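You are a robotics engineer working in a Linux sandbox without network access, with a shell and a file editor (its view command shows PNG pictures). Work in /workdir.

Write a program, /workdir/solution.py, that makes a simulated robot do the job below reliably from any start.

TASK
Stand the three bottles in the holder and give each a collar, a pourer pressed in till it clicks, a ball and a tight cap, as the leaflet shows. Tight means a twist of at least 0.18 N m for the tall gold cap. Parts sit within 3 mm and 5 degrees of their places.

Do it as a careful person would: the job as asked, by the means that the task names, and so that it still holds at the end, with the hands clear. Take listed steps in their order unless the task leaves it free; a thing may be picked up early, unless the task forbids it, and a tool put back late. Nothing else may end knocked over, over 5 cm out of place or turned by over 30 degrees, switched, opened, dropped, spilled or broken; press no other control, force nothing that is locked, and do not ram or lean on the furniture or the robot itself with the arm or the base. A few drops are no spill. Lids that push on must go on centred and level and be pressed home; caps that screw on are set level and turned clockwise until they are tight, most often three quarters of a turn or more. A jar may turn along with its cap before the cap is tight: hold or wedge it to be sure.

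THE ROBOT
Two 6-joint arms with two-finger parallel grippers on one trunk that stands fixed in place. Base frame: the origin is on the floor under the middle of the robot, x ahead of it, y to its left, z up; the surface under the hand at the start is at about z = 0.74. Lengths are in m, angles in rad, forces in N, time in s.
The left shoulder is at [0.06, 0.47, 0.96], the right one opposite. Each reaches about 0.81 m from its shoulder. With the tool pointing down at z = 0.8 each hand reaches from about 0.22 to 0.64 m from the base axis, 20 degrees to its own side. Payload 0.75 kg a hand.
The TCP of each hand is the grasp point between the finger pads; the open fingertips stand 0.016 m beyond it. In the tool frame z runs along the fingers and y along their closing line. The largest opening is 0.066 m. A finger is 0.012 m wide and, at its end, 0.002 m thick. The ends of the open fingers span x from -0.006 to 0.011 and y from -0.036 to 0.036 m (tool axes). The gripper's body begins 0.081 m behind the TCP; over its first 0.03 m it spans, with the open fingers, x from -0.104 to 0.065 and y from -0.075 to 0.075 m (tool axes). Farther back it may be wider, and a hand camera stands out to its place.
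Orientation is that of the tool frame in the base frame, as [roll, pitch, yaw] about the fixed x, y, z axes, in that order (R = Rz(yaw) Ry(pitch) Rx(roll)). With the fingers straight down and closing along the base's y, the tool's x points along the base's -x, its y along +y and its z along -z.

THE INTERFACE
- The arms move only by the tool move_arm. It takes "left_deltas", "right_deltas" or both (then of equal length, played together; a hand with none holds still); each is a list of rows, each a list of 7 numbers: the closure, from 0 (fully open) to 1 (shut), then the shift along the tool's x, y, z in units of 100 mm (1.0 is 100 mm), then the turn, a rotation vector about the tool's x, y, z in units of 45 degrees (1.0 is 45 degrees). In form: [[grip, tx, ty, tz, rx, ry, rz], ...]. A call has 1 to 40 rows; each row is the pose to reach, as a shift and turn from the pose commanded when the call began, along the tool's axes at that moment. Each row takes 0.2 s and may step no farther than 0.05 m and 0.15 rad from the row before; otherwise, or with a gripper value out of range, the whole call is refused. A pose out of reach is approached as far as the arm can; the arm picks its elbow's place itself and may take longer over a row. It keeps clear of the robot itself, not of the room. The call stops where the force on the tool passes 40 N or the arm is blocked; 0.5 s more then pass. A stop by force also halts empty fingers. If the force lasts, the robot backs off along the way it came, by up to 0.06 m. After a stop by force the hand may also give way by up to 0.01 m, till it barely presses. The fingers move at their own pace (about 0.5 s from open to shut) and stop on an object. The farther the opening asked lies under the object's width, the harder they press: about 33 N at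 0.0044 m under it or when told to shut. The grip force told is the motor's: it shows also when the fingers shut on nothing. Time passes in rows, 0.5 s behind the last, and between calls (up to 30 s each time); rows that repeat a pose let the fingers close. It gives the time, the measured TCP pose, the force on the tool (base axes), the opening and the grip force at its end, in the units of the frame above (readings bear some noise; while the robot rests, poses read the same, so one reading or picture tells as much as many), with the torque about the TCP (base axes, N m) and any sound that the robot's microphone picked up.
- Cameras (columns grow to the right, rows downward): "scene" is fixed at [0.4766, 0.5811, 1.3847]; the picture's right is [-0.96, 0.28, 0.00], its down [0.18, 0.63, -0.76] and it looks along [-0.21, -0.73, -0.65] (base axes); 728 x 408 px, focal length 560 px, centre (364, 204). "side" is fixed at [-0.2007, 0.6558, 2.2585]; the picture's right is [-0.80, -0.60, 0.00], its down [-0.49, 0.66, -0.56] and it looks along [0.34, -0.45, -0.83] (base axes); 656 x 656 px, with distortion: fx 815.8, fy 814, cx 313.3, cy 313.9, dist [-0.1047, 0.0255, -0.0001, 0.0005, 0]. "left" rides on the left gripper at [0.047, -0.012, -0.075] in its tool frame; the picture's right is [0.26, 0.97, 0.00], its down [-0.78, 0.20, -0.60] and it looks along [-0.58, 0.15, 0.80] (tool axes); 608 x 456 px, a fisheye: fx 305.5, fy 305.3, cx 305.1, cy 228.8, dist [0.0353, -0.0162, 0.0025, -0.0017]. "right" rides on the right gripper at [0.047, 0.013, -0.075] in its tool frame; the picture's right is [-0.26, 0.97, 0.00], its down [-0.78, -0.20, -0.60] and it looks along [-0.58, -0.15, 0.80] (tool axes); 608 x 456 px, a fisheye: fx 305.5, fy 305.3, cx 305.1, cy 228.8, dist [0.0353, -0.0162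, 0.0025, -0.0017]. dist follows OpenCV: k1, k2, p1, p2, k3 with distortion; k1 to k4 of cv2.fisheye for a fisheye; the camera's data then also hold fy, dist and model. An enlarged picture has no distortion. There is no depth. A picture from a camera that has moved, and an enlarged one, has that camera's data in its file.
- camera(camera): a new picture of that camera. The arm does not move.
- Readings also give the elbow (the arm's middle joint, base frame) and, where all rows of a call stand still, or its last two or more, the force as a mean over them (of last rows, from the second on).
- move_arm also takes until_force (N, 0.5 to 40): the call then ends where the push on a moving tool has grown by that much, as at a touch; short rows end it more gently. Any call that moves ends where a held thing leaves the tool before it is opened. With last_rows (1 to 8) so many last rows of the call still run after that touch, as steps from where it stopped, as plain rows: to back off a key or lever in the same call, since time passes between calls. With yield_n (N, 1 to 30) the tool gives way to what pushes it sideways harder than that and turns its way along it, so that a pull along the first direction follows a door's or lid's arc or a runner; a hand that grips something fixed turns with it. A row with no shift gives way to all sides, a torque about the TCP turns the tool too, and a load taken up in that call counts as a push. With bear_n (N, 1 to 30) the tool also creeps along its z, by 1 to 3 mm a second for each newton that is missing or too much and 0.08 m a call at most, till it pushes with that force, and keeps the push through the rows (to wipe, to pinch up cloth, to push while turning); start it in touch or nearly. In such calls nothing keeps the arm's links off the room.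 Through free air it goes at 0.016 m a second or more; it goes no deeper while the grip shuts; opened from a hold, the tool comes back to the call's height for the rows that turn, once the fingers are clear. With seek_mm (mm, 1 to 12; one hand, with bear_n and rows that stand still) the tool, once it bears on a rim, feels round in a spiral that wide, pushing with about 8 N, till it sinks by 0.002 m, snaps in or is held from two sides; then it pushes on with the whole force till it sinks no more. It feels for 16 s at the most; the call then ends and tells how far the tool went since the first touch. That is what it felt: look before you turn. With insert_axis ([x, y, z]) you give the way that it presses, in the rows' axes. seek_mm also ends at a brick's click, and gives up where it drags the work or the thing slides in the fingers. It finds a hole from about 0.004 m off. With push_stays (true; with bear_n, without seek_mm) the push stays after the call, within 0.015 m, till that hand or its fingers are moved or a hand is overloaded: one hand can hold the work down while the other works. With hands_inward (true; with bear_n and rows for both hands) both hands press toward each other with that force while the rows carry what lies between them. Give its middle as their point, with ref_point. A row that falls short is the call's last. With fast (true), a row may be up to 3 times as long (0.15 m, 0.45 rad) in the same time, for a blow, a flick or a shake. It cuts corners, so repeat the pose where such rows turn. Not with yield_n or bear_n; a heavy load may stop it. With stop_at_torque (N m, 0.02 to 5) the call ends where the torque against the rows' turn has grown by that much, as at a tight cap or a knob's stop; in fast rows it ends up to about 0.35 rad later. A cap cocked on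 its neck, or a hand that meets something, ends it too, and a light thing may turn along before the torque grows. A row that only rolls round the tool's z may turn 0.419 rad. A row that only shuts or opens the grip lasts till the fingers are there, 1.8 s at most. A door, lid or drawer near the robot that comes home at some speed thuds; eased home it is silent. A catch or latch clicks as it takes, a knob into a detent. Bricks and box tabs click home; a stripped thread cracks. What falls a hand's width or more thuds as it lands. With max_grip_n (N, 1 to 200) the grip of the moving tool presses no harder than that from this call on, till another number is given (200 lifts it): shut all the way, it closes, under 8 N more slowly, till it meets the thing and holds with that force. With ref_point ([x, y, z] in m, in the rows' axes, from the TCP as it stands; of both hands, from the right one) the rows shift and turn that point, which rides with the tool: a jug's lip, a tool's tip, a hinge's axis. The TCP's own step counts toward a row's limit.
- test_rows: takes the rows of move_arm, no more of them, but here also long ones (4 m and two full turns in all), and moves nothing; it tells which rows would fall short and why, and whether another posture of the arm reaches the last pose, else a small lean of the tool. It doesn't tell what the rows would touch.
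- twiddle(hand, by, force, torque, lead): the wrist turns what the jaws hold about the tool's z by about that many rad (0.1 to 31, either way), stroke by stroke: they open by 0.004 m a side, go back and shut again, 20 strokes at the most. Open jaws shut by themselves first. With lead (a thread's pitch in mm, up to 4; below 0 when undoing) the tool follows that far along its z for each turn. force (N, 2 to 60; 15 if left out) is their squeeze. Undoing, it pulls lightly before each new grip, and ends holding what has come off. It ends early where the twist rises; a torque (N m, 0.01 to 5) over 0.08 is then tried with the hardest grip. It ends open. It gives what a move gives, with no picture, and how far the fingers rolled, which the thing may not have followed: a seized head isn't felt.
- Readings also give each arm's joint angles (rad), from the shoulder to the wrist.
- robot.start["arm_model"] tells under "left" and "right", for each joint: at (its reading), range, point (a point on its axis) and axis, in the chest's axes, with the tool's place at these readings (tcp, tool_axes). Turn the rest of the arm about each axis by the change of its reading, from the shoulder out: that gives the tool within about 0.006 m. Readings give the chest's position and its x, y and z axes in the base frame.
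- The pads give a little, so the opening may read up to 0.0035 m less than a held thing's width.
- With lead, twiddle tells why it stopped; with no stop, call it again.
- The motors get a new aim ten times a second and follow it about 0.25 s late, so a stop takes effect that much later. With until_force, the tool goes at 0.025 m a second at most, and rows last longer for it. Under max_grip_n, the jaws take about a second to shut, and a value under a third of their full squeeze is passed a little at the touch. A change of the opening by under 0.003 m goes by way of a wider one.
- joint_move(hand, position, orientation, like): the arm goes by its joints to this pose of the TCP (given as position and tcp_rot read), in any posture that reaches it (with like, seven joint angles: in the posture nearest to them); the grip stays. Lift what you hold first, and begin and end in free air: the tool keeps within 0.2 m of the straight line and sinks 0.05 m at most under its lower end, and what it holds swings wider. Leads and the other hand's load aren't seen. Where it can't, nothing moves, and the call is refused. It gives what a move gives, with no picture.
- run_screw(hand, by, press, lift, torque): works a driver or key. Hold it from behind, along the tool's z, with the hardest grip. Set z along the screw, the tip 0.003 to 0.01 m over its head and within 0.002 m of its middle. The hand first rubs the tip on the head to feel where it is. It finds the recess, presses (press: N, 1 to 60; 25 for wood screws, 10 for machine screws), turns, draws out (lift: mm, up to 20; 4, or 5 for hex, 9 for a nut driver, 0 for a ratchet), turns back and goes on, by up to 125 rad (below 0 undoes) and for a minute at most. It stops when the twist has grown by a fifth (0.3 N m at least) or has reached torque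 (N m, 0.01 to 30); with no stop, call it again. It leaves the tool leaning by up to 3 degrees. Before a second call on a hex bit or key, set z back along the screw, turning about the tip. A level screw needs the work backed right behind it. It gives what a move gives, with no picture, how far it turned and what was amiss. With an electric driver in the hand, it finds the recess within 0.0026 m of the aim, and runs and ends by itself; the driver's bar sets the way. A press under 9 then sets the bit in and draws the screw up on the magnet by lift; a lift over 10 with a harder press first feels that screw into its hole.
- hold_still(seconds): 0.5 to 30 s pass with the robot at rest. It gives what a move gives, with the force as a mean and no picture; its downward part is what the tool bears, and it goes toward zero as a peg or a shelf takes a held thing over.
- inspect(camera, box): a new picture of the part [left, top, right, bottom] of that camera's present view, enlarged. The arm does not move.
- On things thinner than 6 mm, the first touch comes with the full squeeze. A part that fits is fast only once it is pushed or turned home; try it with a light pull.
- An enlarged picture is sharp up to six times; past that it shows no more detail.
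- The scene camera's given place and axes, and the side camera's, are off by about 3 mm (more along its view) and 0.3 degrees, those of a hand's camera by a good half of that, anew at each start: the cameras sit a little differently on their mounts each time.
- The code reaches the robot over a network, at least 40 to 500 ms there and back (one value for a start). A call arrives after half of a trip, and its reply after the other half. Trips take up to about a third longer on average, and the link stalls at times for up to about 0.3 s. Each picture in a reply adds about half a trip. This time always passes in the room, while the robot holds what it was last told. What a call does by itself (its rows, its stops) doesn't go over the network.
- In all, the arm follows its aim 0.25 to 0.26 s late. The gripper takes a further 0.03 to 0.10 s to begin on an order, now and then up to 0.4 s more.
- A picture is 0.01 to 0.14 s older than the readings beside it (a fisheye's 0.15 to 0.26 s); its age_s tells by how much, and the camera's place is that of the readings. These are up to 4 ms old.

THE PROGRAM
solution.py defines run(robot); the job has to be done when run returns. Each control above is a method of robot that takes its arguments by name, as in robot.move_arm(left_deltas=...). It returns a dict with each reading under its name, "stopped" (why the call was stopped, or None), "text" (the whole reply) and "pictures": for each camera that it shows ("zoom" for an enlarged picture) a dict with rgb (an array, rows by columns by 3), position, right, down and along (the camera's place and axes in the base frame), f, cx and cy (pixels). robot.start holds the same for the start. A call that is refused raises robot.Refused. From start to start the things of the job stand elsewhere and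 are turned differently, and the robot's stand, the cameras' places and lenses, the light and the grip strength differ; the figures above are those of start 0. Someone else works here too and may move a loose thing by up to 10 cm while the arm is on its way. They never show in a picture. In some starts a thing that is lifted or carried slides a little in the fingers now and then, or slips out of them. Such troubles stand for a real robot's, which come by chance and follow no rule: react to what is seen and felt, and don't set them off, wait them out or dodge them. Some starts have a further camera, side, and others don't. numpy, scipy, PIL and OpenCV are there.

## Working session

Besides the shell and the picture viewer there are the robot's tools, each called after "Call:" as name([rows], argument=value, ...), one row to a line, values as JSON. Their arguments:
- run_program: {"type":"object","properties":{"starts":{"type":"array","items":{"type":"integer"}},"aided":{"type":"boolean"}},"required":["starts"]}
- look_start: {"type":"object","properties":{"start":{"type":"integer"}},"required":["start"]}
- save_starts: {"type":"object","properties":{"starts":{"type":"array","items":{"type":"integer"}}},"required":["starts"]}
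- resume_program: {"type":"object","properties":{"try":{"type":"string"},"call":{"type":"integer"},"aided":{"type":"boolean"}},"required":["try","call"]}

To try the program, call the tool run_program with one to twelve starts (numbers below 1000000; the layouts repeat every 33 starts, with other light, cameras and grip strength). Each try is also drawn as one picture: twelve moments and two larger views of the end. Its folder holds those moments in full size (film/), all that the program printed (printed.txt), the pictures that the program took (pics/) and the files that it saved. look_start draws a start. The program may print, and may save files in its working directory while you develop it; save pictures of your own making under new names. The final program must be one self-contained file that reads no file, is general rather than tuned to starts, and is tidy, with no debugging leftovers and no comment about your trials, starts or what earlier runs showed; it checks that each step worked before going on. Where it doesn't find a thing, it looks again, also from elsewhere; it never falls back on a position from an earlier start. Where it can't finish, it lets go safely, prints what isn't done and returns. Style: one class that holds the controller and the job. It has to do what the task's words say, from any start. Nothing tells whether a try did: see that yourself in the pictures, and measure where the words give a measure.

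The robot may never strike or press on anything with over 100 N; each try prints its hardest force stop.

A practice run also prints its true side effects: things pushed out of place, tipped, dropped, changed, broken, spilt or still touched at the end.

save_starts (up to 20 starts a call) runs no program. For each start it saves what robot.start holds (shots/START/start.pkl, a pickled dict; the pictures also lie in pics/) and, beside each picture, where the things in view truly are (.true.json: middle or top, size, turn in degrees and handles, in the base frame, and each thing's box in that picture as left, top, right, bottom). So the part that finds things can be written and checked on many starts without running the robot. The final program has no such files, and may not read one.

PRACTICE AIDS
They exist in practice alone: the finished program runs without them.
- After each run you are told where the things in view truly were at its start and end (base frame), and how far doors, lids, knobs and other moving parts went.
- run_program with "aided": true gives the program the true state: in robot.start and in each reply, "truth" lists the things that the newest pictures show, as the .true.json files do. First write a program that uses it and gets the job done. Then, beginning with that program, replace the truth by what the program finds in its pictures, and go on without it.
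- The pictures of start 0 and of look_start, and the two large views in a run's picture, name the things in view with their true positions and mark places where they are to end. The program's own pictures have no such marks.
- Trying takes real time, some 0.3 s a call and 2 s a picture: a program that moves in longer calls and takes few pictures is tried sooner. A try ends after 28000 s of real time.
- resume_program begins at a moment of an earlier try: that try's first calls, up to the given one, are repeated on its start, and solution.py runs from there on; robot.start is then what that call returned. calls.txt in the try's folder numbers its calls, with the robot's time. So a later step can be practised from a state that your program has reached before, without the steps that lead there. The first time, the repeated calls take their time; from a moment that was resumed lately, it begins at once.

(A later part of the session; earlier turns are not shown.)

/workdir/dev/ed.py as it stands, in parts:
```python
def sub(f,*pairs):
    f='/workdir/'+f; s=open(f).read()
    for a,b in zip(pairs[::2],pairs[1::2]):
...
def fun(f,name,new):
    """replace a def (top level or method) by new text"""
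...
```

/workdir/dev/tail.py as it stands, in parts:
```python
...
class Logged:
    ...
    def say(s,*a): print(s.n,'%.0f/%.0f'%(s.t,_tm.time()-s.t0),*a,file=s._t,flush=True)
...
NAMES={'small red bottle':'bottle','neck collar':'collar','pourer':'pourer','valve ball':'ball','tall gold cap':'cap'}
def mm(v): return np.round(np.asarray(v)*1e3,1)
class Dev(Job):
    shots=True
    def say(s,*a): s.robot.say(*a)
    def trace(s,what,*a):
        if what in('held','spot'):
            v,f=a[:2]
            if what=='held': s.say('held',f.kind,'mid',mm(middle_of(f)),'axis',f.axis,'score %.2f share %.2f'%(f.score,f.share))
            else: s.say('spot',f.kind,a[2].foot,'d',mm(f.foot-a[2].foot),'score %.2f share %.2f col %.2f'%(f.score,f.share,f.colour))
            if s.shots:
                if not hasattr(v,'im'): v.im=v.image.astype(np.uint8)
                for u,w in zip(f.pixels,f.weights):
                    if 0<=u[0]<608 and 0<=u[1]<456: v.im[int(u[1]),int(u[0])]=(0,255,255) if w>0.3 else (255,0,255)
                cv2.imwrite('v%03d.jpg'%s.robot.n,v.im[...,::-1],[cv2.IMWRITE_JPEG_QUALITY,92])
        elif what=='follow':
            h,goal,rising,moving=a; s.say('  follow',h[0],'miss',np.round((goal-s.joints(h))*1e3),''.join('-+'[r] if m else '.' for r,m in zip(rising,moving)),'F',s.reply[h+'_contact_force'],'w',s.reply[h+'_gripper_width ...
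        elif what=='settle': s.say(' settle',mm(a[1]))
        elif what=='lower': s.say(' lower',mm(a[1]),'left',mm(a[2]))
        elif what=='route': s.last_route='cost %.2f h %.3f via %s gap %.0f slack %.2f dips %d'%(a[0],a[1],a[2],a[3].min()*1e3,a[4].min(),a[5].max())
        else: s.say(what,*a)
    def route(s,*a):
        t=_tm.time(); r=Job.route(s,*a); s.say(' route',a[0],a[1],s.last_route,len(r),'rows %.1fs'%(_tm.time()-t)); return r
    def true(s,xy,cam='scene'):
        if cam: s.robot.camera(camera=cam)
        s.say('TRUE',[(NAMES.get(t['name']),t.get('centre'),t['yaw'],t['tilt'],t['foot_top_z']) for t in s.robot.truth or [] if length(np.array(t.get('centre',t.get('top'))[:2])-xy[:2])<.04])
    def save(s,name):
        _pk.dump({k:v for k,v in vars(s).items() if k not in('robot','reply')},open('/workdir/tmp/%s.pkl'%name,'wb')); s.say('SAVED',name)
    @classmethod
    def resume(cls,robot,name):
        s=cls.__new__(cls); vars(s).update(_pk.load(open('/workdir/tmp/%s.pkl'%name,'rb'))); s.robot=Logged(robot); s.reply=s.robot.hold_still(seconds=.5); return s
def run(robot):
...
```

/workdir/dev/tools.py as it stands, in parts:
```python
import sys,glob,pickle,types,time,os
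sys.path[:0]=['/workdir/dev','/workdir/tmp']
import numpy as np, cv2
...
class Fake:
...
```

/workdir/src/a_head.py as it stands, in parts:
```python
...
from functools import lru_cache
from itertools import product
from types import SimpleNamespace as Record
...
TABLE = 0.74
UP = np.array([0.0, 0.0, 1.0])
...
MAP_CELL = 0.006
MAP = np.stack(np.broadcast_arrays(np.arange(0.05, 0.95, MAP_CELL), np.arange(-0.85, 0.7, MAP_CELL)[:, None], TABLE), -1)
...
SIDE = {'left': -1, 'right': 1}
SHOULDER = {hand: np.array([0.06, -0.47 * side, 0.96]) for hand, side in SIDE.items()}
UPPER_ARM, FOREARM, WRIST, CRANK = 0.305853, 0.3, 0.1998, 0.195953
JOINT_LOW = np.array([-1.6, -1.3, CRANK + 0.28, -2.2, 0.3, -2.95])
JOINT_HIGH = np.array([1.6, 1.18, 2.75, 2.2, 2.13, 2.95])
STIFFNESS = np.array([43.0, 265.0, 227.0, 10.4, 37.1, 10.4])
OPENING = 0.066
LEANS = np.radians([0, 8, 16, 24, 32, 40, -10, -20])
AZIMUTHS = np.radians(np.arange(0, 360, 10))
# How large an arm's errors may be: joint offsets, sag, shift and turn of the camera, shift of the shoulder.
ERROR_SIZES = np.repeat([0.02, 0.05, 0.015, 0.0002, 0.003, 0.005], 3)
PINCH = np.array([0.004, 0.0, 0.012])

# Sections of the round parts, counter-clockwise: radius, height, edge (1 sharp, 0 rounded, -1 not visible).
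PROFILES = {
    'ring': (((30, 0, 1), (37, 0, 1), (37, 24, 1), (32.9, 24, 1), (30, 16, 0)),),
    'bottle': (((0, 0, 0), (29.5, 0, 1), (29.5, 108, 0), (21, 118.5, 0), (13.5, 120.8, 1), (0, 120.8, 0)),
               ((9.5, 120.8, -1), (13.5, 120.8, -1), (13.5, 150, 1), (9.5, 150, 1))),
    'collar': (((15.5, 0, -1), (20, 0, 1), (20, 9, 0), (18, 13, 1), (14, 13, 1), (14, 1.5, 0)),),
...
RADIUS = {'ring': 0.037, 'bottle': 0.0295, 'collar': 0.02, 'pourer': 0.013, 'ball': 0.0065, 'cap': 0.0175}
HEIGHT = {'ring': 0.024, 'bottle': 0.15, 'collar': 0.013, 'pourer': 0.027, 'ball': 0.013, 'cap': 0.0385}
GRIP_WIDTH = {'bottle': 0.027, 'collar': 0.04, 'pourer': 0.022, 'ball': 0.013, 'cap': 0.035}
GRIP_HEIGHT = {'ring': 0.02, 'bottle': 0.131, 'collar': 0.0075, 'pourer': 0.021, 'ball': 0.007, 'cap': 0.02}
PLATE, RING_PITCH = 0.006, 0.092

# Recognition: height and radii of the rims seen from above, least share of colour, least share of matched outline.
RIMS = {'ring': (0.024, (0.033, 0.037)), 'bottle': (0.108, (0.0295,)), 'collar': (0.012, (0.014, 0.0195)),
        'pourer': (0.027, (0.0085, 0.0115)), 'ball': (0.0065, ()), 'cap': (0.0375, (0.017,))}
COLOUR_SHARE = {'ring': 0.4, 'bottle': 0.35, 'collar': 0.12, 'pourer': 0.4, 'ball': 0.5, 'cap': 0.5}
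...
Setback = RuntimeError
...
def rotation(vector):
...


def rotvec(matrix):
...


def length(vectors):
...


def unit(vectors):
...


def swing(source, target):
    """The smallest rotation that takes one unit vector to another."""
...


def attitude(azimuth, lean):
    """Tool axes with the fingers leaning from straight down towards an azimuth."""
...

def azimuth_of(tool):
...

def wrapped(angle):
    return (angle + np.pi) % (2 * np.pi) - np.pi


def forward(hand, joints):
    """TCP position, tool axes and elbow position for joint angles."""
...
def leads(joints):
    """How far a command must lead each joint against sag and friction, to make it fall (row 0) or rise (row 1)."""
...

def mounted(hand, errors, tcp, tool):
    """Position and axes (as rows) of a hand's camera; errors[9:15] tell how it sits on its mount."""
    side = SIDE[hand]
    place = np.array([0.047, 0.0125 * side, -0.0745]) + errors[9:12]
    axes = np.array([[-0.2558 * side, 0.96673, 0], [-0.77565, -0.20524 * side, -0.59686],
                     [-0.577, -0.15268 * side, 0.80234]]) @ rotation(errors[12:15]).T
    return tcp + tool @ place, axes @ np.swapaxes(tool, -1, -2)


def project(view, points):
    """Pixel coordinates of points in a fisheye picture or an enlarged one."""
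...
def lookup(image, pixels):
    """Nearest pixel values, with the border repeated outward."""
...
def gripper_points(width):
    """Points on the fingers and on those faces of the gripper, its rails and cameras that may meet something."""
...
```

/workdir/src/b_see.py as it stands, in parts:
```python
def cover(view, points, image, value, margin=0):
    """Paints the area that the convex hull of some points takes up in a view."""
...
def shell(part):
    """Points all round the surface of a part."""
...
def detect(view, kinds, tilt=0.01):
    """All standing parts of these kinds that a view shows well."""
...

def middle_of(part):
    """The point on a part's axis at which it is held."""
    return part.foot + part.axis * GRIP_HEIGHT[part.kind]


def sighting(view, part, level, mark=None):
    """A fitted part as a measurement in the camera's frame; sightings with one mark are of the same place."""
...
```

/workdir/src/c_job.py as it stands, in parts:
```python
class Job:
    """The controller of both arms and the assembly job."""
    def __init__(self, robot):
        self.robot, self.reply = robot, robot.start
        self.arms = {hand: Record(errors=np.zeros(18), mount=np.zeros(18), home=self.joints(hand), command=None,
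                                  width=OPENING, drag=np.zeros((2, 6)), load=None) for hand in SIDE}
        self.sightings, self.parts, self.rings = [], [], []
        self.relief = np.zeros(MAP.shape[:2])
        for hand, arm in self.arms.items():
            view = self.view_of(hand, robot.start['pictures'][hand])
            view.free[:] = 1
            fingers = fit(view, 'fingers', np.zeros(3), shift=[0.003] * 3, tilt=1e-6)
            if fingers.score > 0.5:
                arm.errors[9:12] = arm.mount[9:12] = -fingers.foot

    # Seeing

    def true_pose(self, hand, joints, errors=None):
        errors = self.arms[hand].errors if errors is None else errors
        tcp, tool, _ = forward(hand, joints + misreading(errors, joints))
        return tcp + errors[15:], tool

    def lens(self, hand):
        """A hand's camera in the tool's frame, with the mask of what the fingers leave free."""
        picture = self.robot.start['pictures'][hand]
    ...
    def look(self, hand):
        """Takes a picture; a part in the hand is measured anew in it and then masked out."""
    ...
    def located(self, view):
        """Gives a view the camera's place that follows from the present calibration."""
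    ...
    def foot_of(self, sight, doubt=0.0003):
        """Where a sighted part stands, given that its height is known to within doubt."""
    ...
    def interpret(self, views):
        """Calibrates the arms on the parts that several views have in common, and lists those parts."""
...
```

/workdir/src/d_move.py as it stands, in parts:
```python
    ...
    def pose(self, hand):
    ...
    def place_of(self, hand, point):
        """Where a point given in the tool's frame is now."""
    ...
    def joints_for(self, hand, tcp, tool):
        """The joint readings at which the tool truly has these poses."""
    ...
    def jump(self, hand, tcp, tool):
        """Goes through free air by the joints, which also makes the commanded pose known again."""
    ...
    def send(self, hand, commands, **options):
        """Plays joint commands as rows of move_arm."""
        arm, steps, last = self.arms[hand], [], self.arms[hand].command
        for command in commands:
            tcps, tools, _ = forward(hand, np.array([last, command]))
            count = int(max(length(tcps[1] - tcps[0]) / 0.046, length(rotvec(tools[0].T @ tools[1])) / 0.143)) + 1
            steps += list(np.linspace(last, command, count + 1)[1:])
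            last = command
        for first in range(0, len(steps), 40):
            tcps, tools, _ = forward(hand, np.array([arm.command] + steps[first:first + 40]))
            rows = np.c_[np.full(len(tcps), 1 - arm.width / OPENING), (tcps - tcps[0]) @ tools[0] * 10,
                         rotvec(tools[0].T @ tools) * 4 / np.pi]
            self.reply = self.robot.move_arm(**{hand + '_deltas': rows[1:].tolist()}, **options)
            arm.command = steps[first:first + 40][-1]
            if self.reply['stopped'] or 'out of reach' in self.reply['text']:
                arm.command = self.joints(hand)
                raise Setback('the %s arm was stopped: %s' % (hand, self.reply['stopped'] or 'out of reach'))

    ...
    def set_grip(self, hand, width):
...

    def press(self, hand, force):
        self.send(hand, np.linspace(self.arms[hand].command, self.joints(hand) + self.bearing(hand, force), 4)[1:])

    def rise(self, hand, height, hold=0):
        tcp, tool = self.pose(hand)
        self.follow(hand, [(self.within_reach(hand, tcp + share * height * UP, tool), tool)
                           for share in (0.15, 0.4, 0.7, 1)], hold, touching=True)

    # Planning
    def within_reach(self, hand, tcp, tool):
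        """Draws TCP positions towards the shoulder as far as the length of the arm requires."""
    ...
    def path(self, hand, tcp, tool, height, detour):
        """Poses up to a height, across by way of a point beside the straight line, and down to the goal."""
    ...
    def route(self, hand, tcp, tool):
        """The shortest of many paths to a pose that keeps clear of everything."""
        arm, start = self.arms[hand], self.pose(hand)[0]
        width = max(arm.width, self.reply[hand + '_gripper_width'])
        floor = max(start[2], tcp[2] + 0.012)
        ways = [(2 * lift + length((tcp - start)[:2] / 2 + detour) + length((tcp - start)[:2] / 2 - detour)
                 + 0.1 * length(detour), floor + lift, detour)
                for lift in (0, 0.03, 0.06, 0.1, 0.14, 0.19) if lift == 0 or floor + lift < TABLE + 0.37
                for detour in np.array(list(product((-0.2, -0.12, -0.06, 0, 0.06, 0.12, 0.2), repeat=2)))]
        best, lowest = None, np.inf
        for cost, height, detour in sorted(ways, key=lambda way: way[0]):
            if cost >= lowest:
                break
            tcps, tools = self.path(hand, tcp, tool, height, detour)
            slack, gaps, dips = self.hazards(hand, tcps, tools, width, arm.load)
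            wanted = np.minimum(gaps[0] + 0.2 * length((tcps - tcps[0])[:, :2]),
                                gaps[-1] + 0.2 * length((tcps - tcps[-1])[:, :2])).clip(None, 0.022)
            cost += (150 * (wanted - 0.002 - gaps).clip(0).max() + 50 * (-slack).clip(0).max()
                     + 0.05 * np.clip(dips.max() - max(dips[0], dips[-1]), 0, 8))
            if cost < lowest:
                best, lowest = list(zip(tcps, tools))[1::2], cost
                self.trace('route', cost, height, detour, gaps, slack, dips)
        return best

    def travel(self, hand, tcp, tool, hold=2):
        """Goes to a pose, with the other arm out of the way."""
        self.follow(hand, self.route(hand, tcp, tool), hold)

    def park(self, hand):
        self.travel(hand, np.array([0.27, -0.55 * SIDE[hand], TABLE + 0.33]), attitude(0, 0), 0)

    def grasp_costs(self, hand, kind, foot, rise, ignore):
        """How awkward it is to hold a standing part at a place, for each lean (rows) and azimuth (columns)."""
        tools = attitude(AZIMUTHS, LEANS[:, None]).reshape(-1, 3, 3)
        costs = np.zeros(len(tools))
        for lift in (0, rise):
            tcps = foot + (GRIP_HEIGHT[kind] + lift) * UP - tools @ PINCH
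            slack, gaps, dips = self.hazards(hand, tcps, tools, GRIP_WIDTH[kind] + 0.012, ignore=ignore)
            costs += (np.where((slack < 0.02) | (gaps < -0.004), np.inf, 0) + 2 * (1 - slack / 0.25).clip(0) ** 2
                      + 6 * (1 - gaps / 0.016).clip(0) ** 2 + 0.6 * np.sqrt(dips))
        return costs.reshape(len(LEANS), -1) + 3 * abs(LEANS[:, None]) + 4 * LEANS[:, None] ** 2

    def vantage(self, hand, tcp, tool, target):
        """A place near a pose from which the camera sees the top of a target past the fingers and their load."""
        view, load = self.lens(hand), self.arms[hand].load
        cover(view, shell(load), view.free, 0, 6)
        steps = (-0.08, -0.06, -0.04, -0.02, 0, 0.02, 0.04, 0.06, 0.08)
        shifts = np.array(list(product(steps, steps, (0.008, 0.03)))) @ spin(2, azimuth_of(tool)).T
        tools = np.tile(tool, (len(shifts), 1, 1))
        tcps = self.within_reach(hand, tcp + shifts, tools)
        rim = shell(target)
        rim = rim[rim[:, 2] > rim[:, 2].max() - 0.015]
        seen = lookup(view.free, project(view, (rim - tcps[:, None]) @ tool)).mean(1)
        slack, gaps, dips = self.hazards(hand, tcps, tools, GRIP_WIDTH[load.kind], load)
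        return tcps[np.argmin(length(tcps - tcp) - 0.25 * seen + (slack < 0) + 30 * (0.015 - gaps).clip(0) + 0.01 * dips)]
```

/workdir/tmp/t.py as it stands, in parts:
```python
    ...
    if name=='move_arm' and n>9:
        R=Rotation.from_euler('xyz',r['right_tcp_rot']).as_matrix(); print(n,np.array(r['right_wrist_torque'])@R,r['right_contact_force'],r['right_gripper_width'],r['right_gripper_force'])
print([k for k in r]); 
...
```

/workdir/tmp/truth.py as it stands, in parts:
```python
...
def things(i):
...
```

```bash
cd /workdir && export OMP_NUM_THREADS=1 && cp -r src tmp/src_v0 && cat > tmp/e.py <<'E'
import sys; sys.path.insert(0,'/workdir/dev')
from ed import *
sub('src/a_head.py',
"from itertools import product","from itertools import permutations, product",
"OPENING = 0.066\n","OPENING = 0.066\nSTAND_FRONT, STAND_TOP = 0.183, 0.845\n",
"PINCH = np.array([0.004, 0.0, 0.012])\n",'''PINCH = np.array([0.004, 0.0, 0.012])
# Poses from which the hands survey the table: x, y, z, azimuth, lean.
LOOKOUTS = {'right': ((0.36, -0.48, 1.03, 0, -0.35), (0.36, -0.15, 1.03, 0, -0.35),
                      (0.52, -0.2, 1.02, -2.0, -0.45), (0.5, -0.45, 1.02, 1.6, -0.3)),
            'left': ((0.36, 0.33, 1.03, 0, -0.35), (0.36, 0.08, 1.03, 0, -0.35),
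                     (0.4, 0.08, 1.0, 1.2, -0.3), (0.48, 0.25, 1.02, -1.6, -0.3))}
''',
"PLATE, RING_PITCH = 0.006, 0.092\n",'''PLATE, RING_PITCH, BOTTLE_WEIGHT = 0.006, 0.092, 2.0

# The assembly: the heights over a ring's floor at which each part first touches, is let go and comes to sit.
ORDER = ('bottle', 'collar', 'pourer', 'ball', 'cap')
ENTRY = {'bottle': 0.024, 'collar': 0.15, 'pourer': 0.15, 'ball': 0.165, 'cap': 0.165}
RELEASE = {'bottle': 0.0, 'collar': 0.12, 'pourer': 0.138, 'ball': 0.163, 'cap': 0.1405}
SEAT = {'bottle': 0.0, 'collar': 0.12, 'pourer': 0.1385, 'ball': 0.1535, 'cap': 0.133}
# The thread: its lead per rad and its length in rad. The twist as read holds the wrist's friction besides 0.18 N m.
THREAD_LEAD, THREAD_LENGTH, FIRM_TWIST = 0.003 / (2 * np.pi), 5.3 * np.pi, 0.32
''',
'''def mounted(''','''def give(hand, joints):
    """How far a command must lead each joint for every newton with which the hand is to press down."""
    heights = forward(hand, joints + 1e-6 * np.eye(7, 6))[0][:, 2]
    return (heights[6] - heights[:6]) * 1e6 / STIFFNESS


def mounted(''',
'''def wrapped(''','''def heading(vector):
    return np.arctan2(vector[1], vector[0])


def apart(first, second):
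    """Distance between points as seen from above."""
    return length((first - second)[..., :2])


def wrapped(''')
sub('src/b_see.py','''def middle_of(''','''def thing(kind, foot, axis=UP):
    """A part, a ring or a free spot on the mat; tried lists the grips that have failed there."""
    return Record(kind=kind, foot=foot, axis=axis, state='loose', stack=[], tried=[])


def middle_of(''')
sub('src/c_job.py',"self.sightings, self.parts, self.rings = [], [], []","self.sightings, self.things, self.heard = [], [], ''\n        self.hand = self.last_seen = None",
"    # Seeing\n",'''    def known(self, *kinds):
        """The rings, or the parts on the table, of these kinds."""
        return [one for one in self.things if one.kind in kinds and one.state == 'loose']

    def obstacles(self, *ignored):
        return [one for one in self.things
                if one.state not in ('held', 'lost') and not any(one is other for other in ignored)]

    # Seeing
''')
f='src/d_move.py'
fun(f,'carve','''
    def carve(self, view):
        """Maps how tall the things on the table can be at most: nothing stands between a camera and the mat."""
        clear = cv2.morphologyEx(view.colours['mat'].astype(np.uint8), cv2.MORPH_OPEN, np.ones((7, 7)))
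        for part in self.obstacles():
            cover(view, shell(part), clear, 1, 4)
        clear &= view.free
        for height in np.r_[0.0, 0.012:0.28:0.015]:
            self.relief[(lookup(clear, project(view, MAP + height * UP)) > 0) & (self.relief > height)] = height

    def note(self, view):
        """Enters the things that a view shows and the list lacks, or has standing elsewhere."""
        taken = np.zeros_like(view.free)
        for part in self.obstacles(*self.known('ring')):
            cover(view, shell(part), taken, 1, 3)
        found = detect(view, RIMS)
        for seen in found:
            foot, kin = self.foot_of(sighting(view, seen, TABLE + PLATE * (seen.kind == 'ring'))), self.known(seen.kind)
            listed = [one for one in self.things if one.kind == seen.kind and (one.state != 'lost' or seen.score < 0.45)]
            if lookup(taken, project(view, middle_of(seen))) or any(apart(one.foot, foot) < 0.015 for one in listed):
                continue
            moved = [one for one in kin if apart(one.foot, foot) < 0.13
                     and not any(apart(one.foot, other.foot) < 0.015 for other in found)]
            if seen.kind == 'ring' or sum(one.state != 'lost' for one in listed) < 3:
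                self.things.append(thing(seen.kind, foot))
                self.trace('new', seen.kind, foot, seen.score)
            elif moved and seen.score > 0.45 and not self.spot(view, moved[0]):
                self.trace('moved', seen.kind, moved[0].foot, foot, seen.score)
                moved[0].foot = foot
''')
sub(f,'''            arm.command = steps[first:first + 40][-1]
''','''            arm.command = steps[first:first + 40][-1]
            self.heard += str(self.reply.get('heard', ''))
''',"                arm.command = self.joints(hand)\n","                arm.command = None\n")
fun(f,'follow','''
    def band(self, hand, joints, push):
        """The leads at which each joint begins to fall and to rise, while the hand presses down with a force."""
        arm = self.arms[hand]
        weight = BOTTLE_WEIGHT if arm.load and arm.load.kind == 'bottle' else 0
        return leads(joints) + arm.drag + (push - weight) * give(hand, joints)

    def follow(self, hand, poses, hold=1, push=None):
        """Moves through true poses, leading each joint by what its friction takes; push is given where it touches."""
        arm, joints, commands = self.arms[hand], self.joints(hand), []
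        start = joints
        lead = np.clip(arm.command - joints, *(self.band(hand, joints, push or 0) + [[-0.006], [0.006]]))
        for tcp, tool in poses:
            goal = self.joints_for(hand, self.within_reach(hand, tcp, tool), tool)
            rising, moving = (goal > joints).astype(int), abs(goal - joints) > 0.0015
            lead = np.where(moving, self.band(hand, goal, push or 0)[rising, range(6)], lead)
            commands.append(goal + lead)
            joints = np.where(moving, goal, joints)
        self.send(hand, commands + commands[-1:] * hold)
        self.trace('follow', hand, goal, rising, moving)
        if push is None:
            gain = 0.5 if abs(goal - start).max() < 0.04 else 0.15
            arm.drag[rising, range(6)] += gain * moving * np.clip(goal - self.joints(hand), -0.01, 0.01)
            arm.drag = arm.drag.clip(-0.012, 0.012)
''')
fun(f,'settle','''
    def settle(self, hand, point, target, tool, tolerance):
        """Brings a point of the tool's frame to a target; the wrist alone takes out the last millimetres sideways."""
        for patience in np.linspace(1, 1.8, 7):
            miss = target - self.place_of(hand, point)
            level = abs(miss[2]) < 0.002
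            self.trace('settle', hand, miss)
            if level and length(miss[:2]) < tolerance * patience:
                return
            now = self.pose(hand)[1]
            lever = now @ (point + WRIST * UP)
            leaned = swing(unit(lever), unit(lever + miss * [1, 1, 0])) @ now
            if level and length(rotvec(leaned @ tool.T)) < 0.025:
                self.follow(hand, [(self.place_of(hand, -WRIST * UP) + WRIST * leaned[:, 2], leaned)], 0)
            else:
                self.follow(hand, [(target - share * miss - tool @ point, tool) for share in (0.3, 0)], 0)
        if length(target - self.place_of(hand, point)) > 0.005:
            raise Setback('something is in the way of the %s hand' % hand)
''')
fun(f,'lower','''
    def lower(self, hand, point, level):
        """Lowers a point of the tool's frame gently until it is at a level or rests; returns the height left."""
        tcp, tool = self.pose(hand)
        top = now = self.place_of(hand, point)[2]
        stalls = 0
        while now > level + 0.002 and stalls < 2:
            drop = min(0.009 if top - now < 0.012 else 0.014, now - level + 0.001)
            self.follow(hand, [(tcp - (top - now + drop * share) * UP, tool) for share in (0.35, 0.7, 1)], 0, push=0)
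            before, now = now, self.place_of(hand, point)[2]
            self.trace('lower', hand, self.pose(hand)[0] - tcp, now - level)
            stalls = stalls + 1 if before - now < 0.3 * drop else 0
        return now - level
''')
fun(f,'bearing','')
fun(f,'press','''
    def press(self, hand, force):
        """Bears straight down with a force; with none, the arm relaxes where it is."""
        joints = self.joints(hand)
        falling, rising = self.band(hand, joints, force)
        lead = (falling + rising + np.tanh(give(hand, joints) * STIFFNESS * force) * (rising - falling)) / 2
        self.send(hand, np.linspace(self.arms[hand].command, joints + lead, 4 if force else 2)[1:])
''')
fun(f,'rise','''
    def rise(self, hand, height, hold=0):
        tcp, tool = self.pose(hand)
        self.follow(hand, [(tcp + share * height * UP, tool) for share in (0.15, 0.4, 0.7, 1)], hold, push=0)
''')
fun(f,'hazards','''
    def hazards(self, hand, tcps, tools, width, obstacles, load=None):
        """For each pose: the joints' distance from their limits, the gap to known things, the dip into unknown ones."""
        joints = self.joints_for(hand, tcps, tools)
        slack = np.minimum(joints - JOINT_LOW, JOINT_HIGH - joints).min(1)
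        local = np.concatenate([gripper_points(width)] + ([shell(load)] if load else []))
        forearm = np.linspace(tcps - WRIST * tools[..., 2], forward(hand, joints)[2], 9, axis=1) - 0.045 * UP
        points = np.concatenate([tcps[:, None] + local @ tools.swapaxes(1, 2), forearm], 1)
        x, y, z = np.moveaxis(points, -1, 0).astype(np.float32)
        gaps = np.minimum(z - TABLE + 0.02 * (length(points - tcps[:, None]) < 0.05),
                          np.maximum(x - STAND_FRONT, z - STAND_TOP)).min(1)
        for part in obstacles:
            top = float(shell(part)[:, 2].max())
            for share in (0.5,) if abs(part.axis[2]) > 0.9 else (0.1, 0.5, 0.9):
                centre = (part.foot + share * HEIGHT[part.kind] * part.axis).astype(np.float32)
                beside = np.sqrt((x - centre[0]) ** 2 + (y - centre[1]) ** 2) - RADIUS[part.kind]
                if part.kind == 'ring':
                    beside = np.maximum(beside, -0.006 - beside)
                gaps = np.minimum(gaps, np.maximum(beside, z - top).min(1))
        heights = lookup(self.relief, (points[..., :2] - MAP[0, 0, :2]) / MAP_CELL + 0.5)
        return slack, gaps, ((heights > 0) & (z < TABLE + heights)).sum(1)
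''')
sub(f,"self.hazards(hand, tcps, tools, width, arm.load)","self.hazards(hand, tcps, tools, width, self.obstacles(), arm.load)",
"GRIP_WIDTH[load.kind], load)","GRIP_WIDTH[load.kind], self.obstacles(), load)")
fun(f,'travel','''
    def travel(self, hand, tcp, tool, hold=2):
        """Goes to a pose, with the other arm out of the way."""
        if self.hand not in (None, hand):
            self.park()
        self.hand = hand
        self.follow(hand, self.route(hand, tcp, tool), hold)
''')
fun(f,'park','''
    def park(self):
        self.travel(self.hand, PARKING[self.hand], attitude(0, 0), 0)
        self.hand = None
''')
sub('src/a_head.py',"UPPER_ARM, FOREARM","PARKING = {hand: np.array([0.27, -0.55 * side, 1.07]) for hand, side in SIDE.items()}\nUPPER_ARM, FOREARM")
fun(f,'grasp_costs','''
    def grasp_costs(self, hand, kind, place, levels, obstacles):
        """How awkward it is to hold a part at some heights over a place, for each lean (rows) and azimuth (columns)."""
        tools = attitude(AZIMUTHS, LEANS[:, None]).reshape(-1, 3, 3)
        costs = np.repeat(3 * abs(LEANS) + 4 * LEANS ** 2, len(AZIMUTHS))
        for level in levels:
            tcps = place.foot + (GRIP_HEIGHT[kind] + level) * UP - tools @ PINCH
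            slack, gaps, dips = self.hazards(hand, tcps, tools, GRIP_WIDTH[kind] + 0.012, obstacles)
            costs += (np.where((slack < 0.02) | (gaps < -0.004), np.inf, 0) + (1 - slack / 0.25).clip(0) ** 2
                      + 6 * (1 - gaps / 0.016).clip(0) ** 2 + 0.6 * np.sqrt(dips))
        for tool in place.tried:
            costs += 2 * np.exp(-8 * length(rotvec(tools @ tool.T)) ** 2)
        costs += 0.3 * abs(self.joints_for(hand, tcps, tools)[:, 5] - self.joints(hand)[5])
        return costs.reshape(len(LEANS), -1)

    def pick_costs(self, hand, part, more=()):
        levels = (0, HEIGHT[part.kind] - GRIP_HEIGHT[part.kind] + 0.022)
        return self.grasp_costs(hand, part.kind, part, levels, [*self.obstacles(part), *more])

    def place_costs(self, hand, kind, goal):
        levels = (RELEASE[kind], ENTRY[kind] + 0.008) if goal.kind == 'ring' else (0, 0.02)
        return self.grasp_costs(hand, kind, goal, levels, self.obstacles(goal, *goal.stack))
''')
E
python tmp/e.py && cat > src/e_work.py <<'E'

    def full_holder(self):
        return [thing('bottle', ring.foot) for ring in self.known('ring')]

    def free_spot(self, part, costs, ring):
        """A clear spot on the mat that suits the grips with these costs, and from which the part can reach a ring."""
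        room = cv2.distanceTransform((self.relief == 0).astype(np.uint8), cv2.DIST_L2, 3) * MAP_CELL
        for other in self.obstacles(part):
            room = np.minimum(room, apart(MAP, other.foot) - RADIUS[other.kind])
        onward = np.array([self.place_costs(hand, part.kind, ring).min(1) for hand in SIDE])
        options = []
        for foot, spare in zip(MAP[::6, ::6].reshape(-1, 3), room[::6, ::6].ravel() - RADIUS[part.kind]):
            if spare > 0.012 and 0.24 < foot[0] < 0.56 and abs(foot[1] + 0.1) < 0.36:
                spot = thing(part.kind, foot)
                there = np.array([self.pick_costs(hand, spot, self.full_holder()).min(1) for hand in SIDE])
                total = costs + there[..., None] + (there + onward).min() + 40 * max(0.05 - spare, 0)
                options.append((total, thing('spot', foot)))
        return min(options, key=lambda option: option[0].min(), default=(costs + np.inf, None))

    def next_move(self, kind):
        """Chooses a part and its goal; returns them with the costs of each hand, lean and azimuth."""
        rings = [ring for ring in self.known('ring') if len(ring.stack) == ORDER.index(kind)]
        for part in self.known(*ORDER[1:]) if kind == 'bottle' else ():
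            ring = min(rings, key=lambda ring: apart(ring.foot, part.foot))
            if apart(ring.foot, part.foot) < 0.12:
                now, later = (np.array([self.pick_costs(hand, part, more) for hand in SIDE])
                              for more in ((), self.full_holder()))
                if later.min() > now.min() + 5:
                    return (part, *self.free_spot(part, now, ring))
        parts = self.known(kind)
        picks = np.array([[self.pick_costs(hand, part) + 0.5 * (hand != self.hand) for hand in SIDE] for part in parts])
        places = np.array([[self.place_costs(hand, kind, ring) for hand in SIDE] for ring in rings])
        costs = picks[:, None] + places.min(-1, keepdims=True)
        direct, relayed = costs.min((2, 3, 4)), picks.min((1, 2, 3))[:, None] + 9
        least = np.minimum(direct, relayed).clip(None, 99)
        pairs = min((list(zip(some, others)) for some in permutations(range(len(parts)))
                     for others in permutations(range(len(rings)))), key=lambda pairs: sum(least[p] for p in pairs))
        i, j = min(pairs, key=lambda pair: least[pair])
        self.trace('plan', kind, least.round(1).tolist(), i, j)
        if direct[i, j] <= relayed[i, 0]:
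            return parts[i], costs[i, j], rings[j]
        return (parts[i], *self.free_spot(parts[i], picks[i], rings[j]))

    def stroke_range(self, ring):
        """The hand and lean that can turn a ring's cap farthest in one stroke, with the first and last azimuth."""
        options, steps = [], np.linspace(2.9, -2.9, 59)
        for hand, lean in product(SIDE, LEANS[:5]):
            azimuths = heading(ring.foot - SHOULDER[hand]) + steps
            tools = attitude(azimuths, lean)
            tcps = ring.foot + (RELEASE['cap'] + GRIP_HEIGHT['cap']) * UP - tools @ PINCH
            slack, gaps, dips = self.hazards(hand, tcps, tools, 0.05, self.obstacles(ring, *ring.stack))
            blocked = steps[(slack < 0.03) | (gaps < 0.004) | (dips > 3)]
            reach = min([2.9, *(blocked[blocked >= 0] - 0.1)]), max([-2.9, *(blocked[blocked <= 0] + 0.1)])
            options.append((reach[0] - reach[1] - 3 * lean, hand, lean, *(azimuths[29] + np.array(reach))))
        self.trace('strokes', max(options))
        return max(options)[1:]

    # Finding

    def survey(self):
        views = []
        for hand, poses in LOOKOUTS.items():
            for *tcp, azimuth, lean in poses:
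                self.travel(hand, np.array(tcp), attitude(azimuth, lean))
                views.append(self.look(hand))
        groups = sorted(self.interpret(views), key=lambda group: -sum(sight.score for sight in group.sights))
        for group in groups:
            self.trace('group', group.kind, group.foot, len(group.sights), group.sights[0].score)
            crowded = any(apart(part.foot, group.foot) < 0.8 * (RADIUS[part.kind] + RADIUS[group.kind])
                          for part in self.known(*ORDER))
            if group.kind == 'ring' or len(self.known(group.kind)) < 3 and not crowded:
                self.things.append(thing(group.kind, group.foot))
        self.relief[:] = 0.28
        for view in views:
            self.carve(self.located(view))

    def holder_found(self):
        """Whether three of the rings stand in a row; any others are then struck off."""
        for first, middle, last in permutations(self.known('ring'), 3):
            if (apart(first.foot + last.foot, 2 * middle.foot) < 0.016
                    and abs(apart(first.foot, last.foot) - 2 * RING_PITCH) < 0.012):
                self.things = [one for one in self.things if one.kind != 'ring'] + [first, middle, last]
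                return True
        return False

    def overlook(self, point, turn):
        """Looks down on a point of the table with the nearer hand, turned aside by an angle."""
        hand = min(SIDE, key=lambda hand: apart(point, SHOULDER[hand]) - 0.1 * (hand == self.hand))
        tools = attitude(heading(point - SHOULDER[hand]) + turn, np.linspace(-0.35, 0.35, 5))
        tcp = np.clip(point + 0.05 * tools[2, :, 0], [0.28, -0.7, TABLE + 0.24], [0.52, 0.5, TABLE + 0.24])
        tcps = self.within_reach(hand, tcp, tools)
        choice = np.argmax(self.hazards(hand, tcps, tools, OPENING, [])[0].clip(None, 0.01))
        self.arms[hand].width = OPENING
        self.travel(hand, tcps[choice], tools[choice])
        view = self.look(hand)
        self.note(view)
        self.carve(view)

    def search(self, found, near, count=48):
        """Looks over the table, outward from a point and from changing sides, until found tells so."""
        points = [np.array([x, y, TABLE]) for x in (0.28, 0.45, 0.62) for y in np.linspace(-0.62, 0.4, 7)]
        points = [near] * 3 + sorted(points, key=lambda point: apart(point, near))
        for number, point in enumerate((2 * points)[:count]):
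            if not found():
                self.overlook(point, (0, 1.5, -1.5)[(number + number // len(points)) % 3])
        return found()

    # Working

    def approach(self, hand, part, tool, clearance):
        """Finds a part anew from just above it and brings the open fingers down around it."""
        expected, rise = part.foot, HEIGHT[part.kind] - GRIP_HEIGHT[part.kind] + 0.022
        self.arms[hand].width = GRIP_WIDTH[part.kind] + clearance
        part.tried.append(tool)
        self.travel(hand, middle_of(part) + rise * UP - tool @ PINCH, tool)
        view = self.look(hand)
        seen = self.spot(view, part)
        if not seen and part.state == 'loose':
            part.state, self.last_seen = 'lost', part.foot
        self.note(view)
        if not seen:
            raise Setback('a %s is not where it was' % part.kind)
        raised = part.kind == 'ball' and seen.on_mat < 0.6
        part.foot = self.foot_of(sighting(view, seen, TABLE + PLATE if raised else part.foot[2]), 0.001)
        if apart(part.foot, expected) > 0.01:
            raise Setback('a %s has moved' % part.kind)
        self.follow(hand, [(middle_of(part) + height * UP - tool @ PINCH, tool)
                           for height in (rise - 0.008, rise / 2, 0.006, 0.002, 0)], 0)
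        self.settle(hand, PINCH, middle_of(part), tool, 0.001 if part.kind == 'ball' else 0.0015)

    def holds(self, hand, kind):
        return abs(self.reply[hand + '_gripper_width'] - GRIP_WIDTH[kind] + 0.001) < 0.0045

    def let_go(self, hand, kind):
        self.press(hand, 0)
        self.set_grip(hand, GRIP_WIDTH[kind] + 0.014)
        self.arms[hand].load = None

    def pick(self, part, costs, goal):
        """Takes up a part, with the cheapest grip, for a goal."""
        if np.isinf(costs.min()):
            self.overlook(part.foot, 1.5 * np.sin(self.reply['time']))
            raise Setback('no grip found for a %s' % part.kind)
        side, lean, azimuth = np.unravel_index(costs.argmin(), costs.shape)
        hand, tool = list(SIDE)[side], attitude(AZIMUTHS[azimuth], LEANS[lean])
        self.trace('PICK', hand, part.kind, part.foot, 'lean', round(LEANS[lean], 2), 'az', azimuth * 10, 'cost', costs.min().round(1), goal.kind, goal.foot)
        self.approach(hand, part, tool, 0.014)
        self.set_grip(hand, 0)
        if not self.holds(hand, part.kind):
            raise Setback('the fingers missed a %s' % part.kind)
        axis = part.axis @ tool
        self.arms[hand].load = Record(kind=part.kind, foot=PINCH - GRIP_HEIGHT[part.kind] * axis, axis=axis,
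                                      part=part, goal=goal, tries=0)
        part.state, part.tried = 'held', []
        self.rise(hand, 0.03)

    def deliver(self, hand):
        """Brings the part in a hand over its goal, lines it up by sight and sets it down."""
        load = self.arms[hand].load
        kind, part, goal = load.kind, load.part, load.goal
        row = np.argmin(abs(LEANS - np.arctan2(-load.axis[0], -load.axis[2])))
        load.tries += 1
        if load.tries % 4 == 0:
            only = np.full((2, len(LEANS), 1), np.inf)
            only[list(SIDE).index(hand), row] = 0
            goal = load.goal = self.free_spot(part, only, self.known('ring')[1])[1] or goal
        tool = attitude(AZIMUTHS[self.place_costs(hand, kind, goal)[row].argmin()], LEANS[row])
        tool = swing(tool @ load.axis, UP) @ tool
        goal.tried.append(tool)
        self.trace('DELIVER', hand, kind, goal.kind, goal.foot, 'az', round(np.degrees(azimuth_of(tool))))
        entry, release, base = (ENTRY[kind], RELEASE[kind], goal.foot) if goal.kind == 'ring' else (0.002, 0, goal.foot)
        above = base + (entry + 0.012) * UP - tool @ load.foot
        if goal.kind == 'ring':
            target = [goal, *goal.stack][(0, 1, 1, 3, 3)[ORDER.index(kind)]]
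            self.travel(hand, self.vantage(hand, above, tool, target), tool)
            view = self.look(hand)
            seen = self.spot(view, target)
            if not seen:
                raise Setback('the %s that the %s is for is not seen' % (target.kind, kind))
            base = base + self.foot_of(sighting(view, seen, target.foot[2]), 0.001) - target.foot
        else:
            self.travel(hand, above + 0.02 * UP, tool)
            self.look(hand)
        tool, start = swing(tool @ load.axis, UP) @ tool, base + (entry + 0.005) * UP
        self.travel(hand, start + 0.001 * UP - tool @ load.foot, tool, 0)
        self.settle(hand, load.foot, start, tool, 0.0006 if goal.stack else 0.001)
        self.trace('true', base)
        left = self.lower(hand, load.foot, base[2] + release)
        if kind == 'pourer' and goal.stack and left < 0.009:
            left = 0 if self.click(hand) else np.inf
        if left > 0.005:
            raise Setback('a %s did not go in' % kind)
        self.let_go(hand, kind)
        part.foot, part.axis, part.state, goal.tried = goal.foot + release * UP, UP, 'loose', []
        if goal.kind == 'ring':
            part.state = 'fitted'
            goal.stack.append(part)
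        self.rise(hand, HEIGHT[kind] - GRIP_HEIGHT[kind] + (0.04 if kind == 'collar' else 0.025), 1)
        self.trace('true', base)
        if kind == 'ball' and goal.stack:
            self.check_ball(hand, goal)

    def click(self, hand):
        """Presses on a pourer, harder each time, until it is heard to snap in."""
        for force in (6, 12, 18, 24):
            self.press(hand, force)
            if 'snap' in self.heard or 'click' in self.heard:
                return True
        return False

    def check_ball(self, hand, ring):
        ball = ring.stack[-1]
        ball.foot = ring.foot + SEAT['ball'] * UP
        seen = self.spot(self.look(hand), ball, 0.004)
        if not seen or seen.colour < COLOUR_SHARE['ball'] or apart(seen.foot, ball.foot) > 0.007:
            ring.stack.pop().state, self.last_seen = 'lost', ring.foot
            raise Setback('a ball is not in its pourer')

    def turn_cap(self, hand, cap, lean, azimuths, tilts, push):
        """Carries the fingers round a cap while its bottle is tilted to the side; with a push they follow the thread."""
        count = int(max(abs(azimuths[1] - azimuths[0]) / 0.13, abs(tilts[1] - tilts[0]) / 0.025)) + 2
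        azimuths, tilts = np.linspace(*azimuths, count), np.linspace(*tilts, count)
        tips = rotation(np.outer(tilts, unit((cap.foot - SHOULDER[hand]) * [1, 1, 0])))
        base, tools = np.r_[cap.foot[:2], TABLE + PLATE], tips @ attitude(azimuths, lean)
        points = base + tips @ (middle_of(cap) - base) + np.outer(0.5 * RADIUS['bottle'] * tilts, UP)
        self.follow(hand, list(zip(points - tools @ PINCH, tools))[1:], 0, push)
        twist = -np.array(self.reply[hand + '_wrist_torque']) @ forward(hand, self.joints(hand))[1][:, 2]
        self.trace('turn', hand, cap, azimuths[-1], tilts[-1], twist, push)
        return twist

    def regrip(self, hand, cap, lean, azimuths):
        """Takes a new hold of a cap, farther back, and bears on it."""
        if not self.arms[hand].width:
            self.let_go(hand, 'cap')
        self.turn_cap(hand, cap, lean, azimuths, (0, 0), None)
        self.settle(hand, PINCH, middle_of(cap), attitude(azimuths[1], lean), 0.002)
        self.set_grip(hand, 0)
        if not self.holds(hand, 'cap'):
            raise Setback('the fingers missed a cap')
        self.press(hand, 5)

    def tighten(self, ring):
        """Runs a cap down its thread, then wedges the bottle in its ring and turns on until the twist is firm."""
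        cap = ring.stack[-1]
        hand, lean, first, last = self.stroke_range(ring)
        middle = azimuth = (first + last) / 2
        self.approach(hand, cap, attitude(middle, lean), 0.018)
        seat = ring.foot[2] + SEAT['cap']
        left = THREAD_LENGTH if len(cap.tried) == 1 else np.clip((cap.foot[2] - seat) / THREAD_LEAD + 3, 0, THREAD_LENGTH)
        while left > 0:
            stroke = min(left, first - last)
            self.regrip(hand, cap, lean, (azimuth, last + stroke))
            cap.foot = np.r_[cap.foot[:2], max(cap.foot[2] - stroke * THREAD_LEAD, seat)]
            self.turn_cap(hand, cap, lean, (last + stroke, last), (0, 0), 5)
            azimuth, left = last, left - stroke
        start = min(first, middle + 0.6)
        self.regrip(hand, cap, lean, (azimuth, start))
        azimuth, tilt, twists = start - 0.1, 0.13, [0]
        self.turn_cap(hand, cap, lean, (start, azimuth), (0, tilt), 5)
        while len(twists) < 16 and max(twists) < 1.5 * FIRM_TWIST and sum(twist > FIRM_TWIST for twist in twists) < 3:
            further = min(tilt + 0.012 * (twists[-1] < FIRM_TWIST), 0.21)
            twists.append(self.turn_cap(hand, cap, lean, (azimuth, azimuth - 0.07), (tilt, further), 5))
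            azimuth, tilt = azimuth - 0.07, further
        self.turn_cap(hand, cap, lean, (azimuth, azimuth), (tilt, 0), 4)
        self.let_go(hand, 'cap')
        self.rise(hand, 0.042, 2)
        seen = self.spot(self.look(hand), cap)
        self.trace('true', ring.foot)
        if max(twists) < FIRM_TWIST or not seen or apart(seen.foot, ring.foot) > 0.008 or seen.foot[2] > seat + 0.0045:
            raise Setback('a cap is not tight and straight yet')
        cap.state = 'tight'

    def undone(self):
        """What the job still lacks."""
        rings = self.known('ring')
        if not self.holder_found():
            return ['the holder is not found']
        return (['bottle place %d has no %s' % (number, kind) for number, ring in enumerate(rings, 1)
                 for kind in ORDER[len(ring.stack):]]
                + ['a cap is not tight' for part in self.things if part.kind == 'cap' and part.state == 'fitted'])

    def advance(self):
        """Takes the job's next step; tells whether there was one that could be taken."""
        if not self.sightings:
            self.survey()
            if not self.search(self.holder_found, np.array([0.4, 0, TABLE])):
                return False
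            self.last_seen = self.known('ring')[1].foot
            self.search(lambda: len(self.known(*ORDER)) == 3 * len(ORDER), self.last_seen, 3)
        rings, self.heard = self.known('ring'), ''
        slack = [ring for ring in rings if len(ring.stack) == len(ORDER) and ring.stack[-1].state != 'tight']
        if self.arms[self.hand].load:
            self.deliver(self.hand)
        elif slack:
            self.tighten(slack[0])
        else:
            kind = ORDER[min(len(ring.stack) for ring in rings)]
            if not self.search(lambda: self.known(kind), self.last_seen):
                return False
            self.pick(*self.next_move(kind))
        return True

    def recover(self):
        """After a setback: makes the commands known again, gives up a part that is gone and lifts the hand clear."""
        hand, arm = self.hand, self.arms[self.hand]
        tcp, tool = self.pose(hand)
        if arm.command is None:
            self.jump(hand, tcp + 0.002 * UP, tool)
        if arm.load and self.reply[hand + '_gripper_width'] < 0.005:
            arm.load.part.state, arm.load, self.last_seen = 'lost', None, tcp
        if not arm.load and not arm.width:
            self.press(hand, 0)
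            self.set_grip(hand, min(self.reply[hand + '_gripper_width'] + 0.014, OPENING))
        self.rise(hand, 0.04)

    def withdraw(self):
        """Sets down what is still in the hand and parks the arm."""
        load = self.arms[self.hand].load
        if load:
            load.tries = 3
            self.deliver(self.hand)
        self.park()

    def run(self):
        for hand in SIDE:
            self.jump(hand, PARKING[hand], attitude(0, 0))
        setbacks, shaken, working = 0, False, True
        while (working or self.hand) and setbacks < 46:
            try:
                if shaken:
                    self.recover()
                shaken = False
                working = working and setbacks < 40 and self.advance() and bool(self.undone())
                if not working:
                    self.withdraw()
            except (Setback, self.robot.Refused) as setback:
                print('Trying again: %s.' % setback)
                self.trace('SETBACK', setback)
                setbacks, shaken = setbacks + 1, True
        print('Not done: %s.' % '; '.join(self.undone()) if self.undone() else 'All three bottles are finished.')
E
python - <<'E'
import sys; sys.path.insert(0,'/workdir/dev')
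from ed import *
sub('dev/tail.py',"        else: s.say(what,*a)","""        elif what=='true':
            if s.robot.start.get('truth') and s.probe: s.true(a[0])
        elif what=='turn':
            h,cap,az,tilt,tw,push=a; x=''
            if s.robot.start.get('truth') and push and s.probe:
                s.robot.camera(camera=h); T={t['name'][-3:]:t for t in s.robot.truth if t['name'][-3:] in('cap','tle') and apart(np.array(t['centre']),cap.foot)<.04}
                if len(T)==2: x='bottle %s tilt %s cap %s rel %s'%(T['tle']['yaw'],T['tle']['tilt'],T['cap']['centre'],(T['tle']['yaw']-T['cap']['yaw'])%360)
            s.say('turn az %.2f tilt %.3f twist %.2f lag %.3f push %s Fz %s'%(az,tilt,tw,s.arms[h].command[5]-s.joints(h)[5],push,s.reply[h+'_contact_force'][2]),mm(s.place_of(h,PINCH)-middle_of(cap)),s.reply[h+'_gripper_width'],x)
        else: s.say(what,*a)""","    shots=True\n","    shots=True; probe=True\n    def advance(s):\n        s.save('state%d'%s.robot.n); return Job.advance(s)\n",
"open('/workdir/tmp/%s.pkl'%name,'wb')); s.say('SAVED',name)","open('%s.pkl'%name,'wb'))","not in('robot','reply')}","not in('robot','reply','sightings')}|{'sightings':[1]*len(s.sightings),'relief':s.relief.astype(np.float16)}",
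"open('/workdir/tmp/%s.pkl'%name,'rb')","open('/workdir/runs/%s.pkl'%name,'rb')")
E
cat > dev/mk.sh <<'E'
cd /workdir; cat src/*.py dev/tail.py "$@" > solution.py; python -c "import ast;ast.parse(open('solution.py').read())"
E
sh dev/mk.sh
cat > tmp/pl.py <<'E'
import sys; sys.path.insert(0,'/workdir/dev')
from tools import *
L=load('011_start0'); R=pickle.load(open('/workdir/tmp/rings.pkl','rb'))
for i in (map(int,sys.argv[1:]) if sys.argv[1:] else range(23)):
    j=Job(Fake(L)); T=things(i); rest=[c for (n,c),t in T.items() if n=='ball rest' and t['yaw']==-90]
    if i in(3,10,16): mid=R[i][1]
    else: mid=np.array([rest[0][0]-.124,rest[0][1]+.032,.746])
    j.things=[thing('ring',mid+[0,d,0]) for d in(-.092,0,.092)]+[thing(NAMES[n],np.array([*c[:2],t['foot_top_z'][0]])) for (n,c),t in T.items() if n in NAMES]
    j.relief[(abs(MAP[...,0]-mid[0])<.05)&(abs(MAP[...,1]-mid[1])<.15)]=.006
    j.relief[(abs(MAP[...,0]-mid[0]-.124)<.025)&(abs(MAP[...,1]-mid[1]+.032)<.085)]=.012
    out=[]; t0=time.time()
    for step in range(30):
        rings=j.known('ring'); k=min(len(r.stack) for r in rings)
        if k==5: break
        if not j.known(ORDER[k]):
            for r in rings:
                if len(r.stack)==k: r.stack.append(thing(ORDER[k],r.foot))
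            continue
        part,costs,goal=j.next_move(ORDER[k]); s,l,a=np.unravel_index(costs.argmin(),costs.shape); j.hand=list(SIDE)[s]
        if costs.min()>5 or goal.kind!='ring': out.append('%s%s(%.2f,%.2f)%s l%d %.1f'%(part.kind[:3],j.hand[0].upper(),*part.foot[:2],'' if goal is None or goal.kind=='ring' else '>(%.2f,%.2f)'%tuple(goal.foot[:2]),round(np.degrees(LEANS[l])),costs.min()))
        if np.isinf(costs.min()): part.state='lost'; continue
        if goal.kind=='ring': part.foot=goal.foot+SEAT[part.kind]*UP; part.state='fitted'; goal.stack.append(part)
        else: part.foot=goal.foot
    print(i,'%.0fs'%(time.time()-t0),' | '.join(out),[(h[0],round(np.degrees(l)),float(round(a-b,1))) for h,l,a,b in map(j.stroke_range,rings) if l or a-b<5],flush=True)
E
time python tmp/pl.py
```

```text
0 2s  []
1 2s botL(0.52,0.06) l32 6.2 | capR(0.47,-0.15) l-20 6.1 [('r', 8, 2.6)]
2 2s balR(0.37,-0.23) l-20 5.0 []
3 5s balR(0.37,-0.02)>(0.48,-0.38) l0 9.1 | botR(0.55,-0.03) l24 5.1 [('r', 8, 3.0)]
4 7s balR(0.31,-0.20)>(0.55,-0.38) l0 3.4 | balR(0.36,-0.05)>(0.55,-0.31) l0 5.2 []
5 4s balR(0.27,-0.00)>(0.55,-0.38) l0 0.1 | botL(0.47,0.08) l32 6.2 []
6 5s balR(0.43,-0.15)>(0.41,-0.42) l0 8.6 | botL(0.59,0.17) l32 6.5 | balL(0.51,0.07) l32 6.6 | balR(0.39,-0.33) l40 14.1 []
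7 4s colR(0.27,-0.13)>(0.52,-0.38) l0 0.0 []
8 4s pouR(0.28,-0.17)>(0.48,-0.31) l0 0.0 []
9 3s pouL(0.44,0.05)>(0.52,0.23) l-20 3.9 []
10 7s balR(0.54,-0.19)>(0.27,-0.09) l0 0.1 | botL(0.53,0.14) l40 8.8 | botL(0.35,0.24)>(0.27,0.05) l0 0.1 | balR(0.50,0.05) l32 6.8 []
11 6s balR(0.36,-0.10)>(0.41,-0.35) l0 2.4 | botL(0.30,0.24)>(0.27,0.05) l0 1.4 | balL(0.54,0.02) l24 5.2 []
12 4s balR(0.37,-0.06)>(0.52,-0.38) l0 9.3 | colR(0.21,-0.48) l-20 7.1 []
13 2s botL(0.53,0.31) l32 6.7 [('r', 8, 2.6)]
14 4s balL(0.33,0.03)>(0.41,0.23) l0 2.9 []
15 2s botL(0.57,0.14) l32 6.2 [('r', 8, 2.6)]
16 4s balR(0.39,-0.03)>(0.48,-0.31) l0 8.5 []
17 6s balL(0.28,0.08)>(0.52,0.19) l-20 4.7 | pouR(0.43,-0.08)>(0.30,-0.27) l0 0.0 []
18 2s  [('r', 24, 2.2)]
19 6s balR(0.44,-0.14)>(0.52,-0.38) l0 0.2 | balR(0.27,-0.08)>(0.41,-0.45) l0 0.0 | botL(0.48,0.24) l32 6.4 | pouL(0.55,0.03) l24 5.2 | balR(0.19,-0.13) l24 14.1 []
20 6s balL(0.44,0.06)>(0.34,0.23) l8 2.0 | pouR(0.43,-0.01)>(0.45,-0.45) l0 1.5 | botR(0.56,0.01) l40 8.9 []
21 1s botL(0.46,0.09) l32 6.2 | balL(0.58,0.03) l32 7.6 | capR(0.59,-0.06) l32 6.3 [('r', 8, 2.6)]
22 7s balR(0.56,-0.06)>(0.55,-0.45) l-20 5.3 | pouR(0.54,-0.02)>(0.34,0.01) l24 5.7 | botL(0.58,0.18) l24 5.3 | botR(0.37,0.13) l32 6.6 | botR(0.51,0.06) l40 8.3 [('r', 8, 3.2)]
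real	1m36.593s
user	1m36.242s
sys	0m0.260s
```

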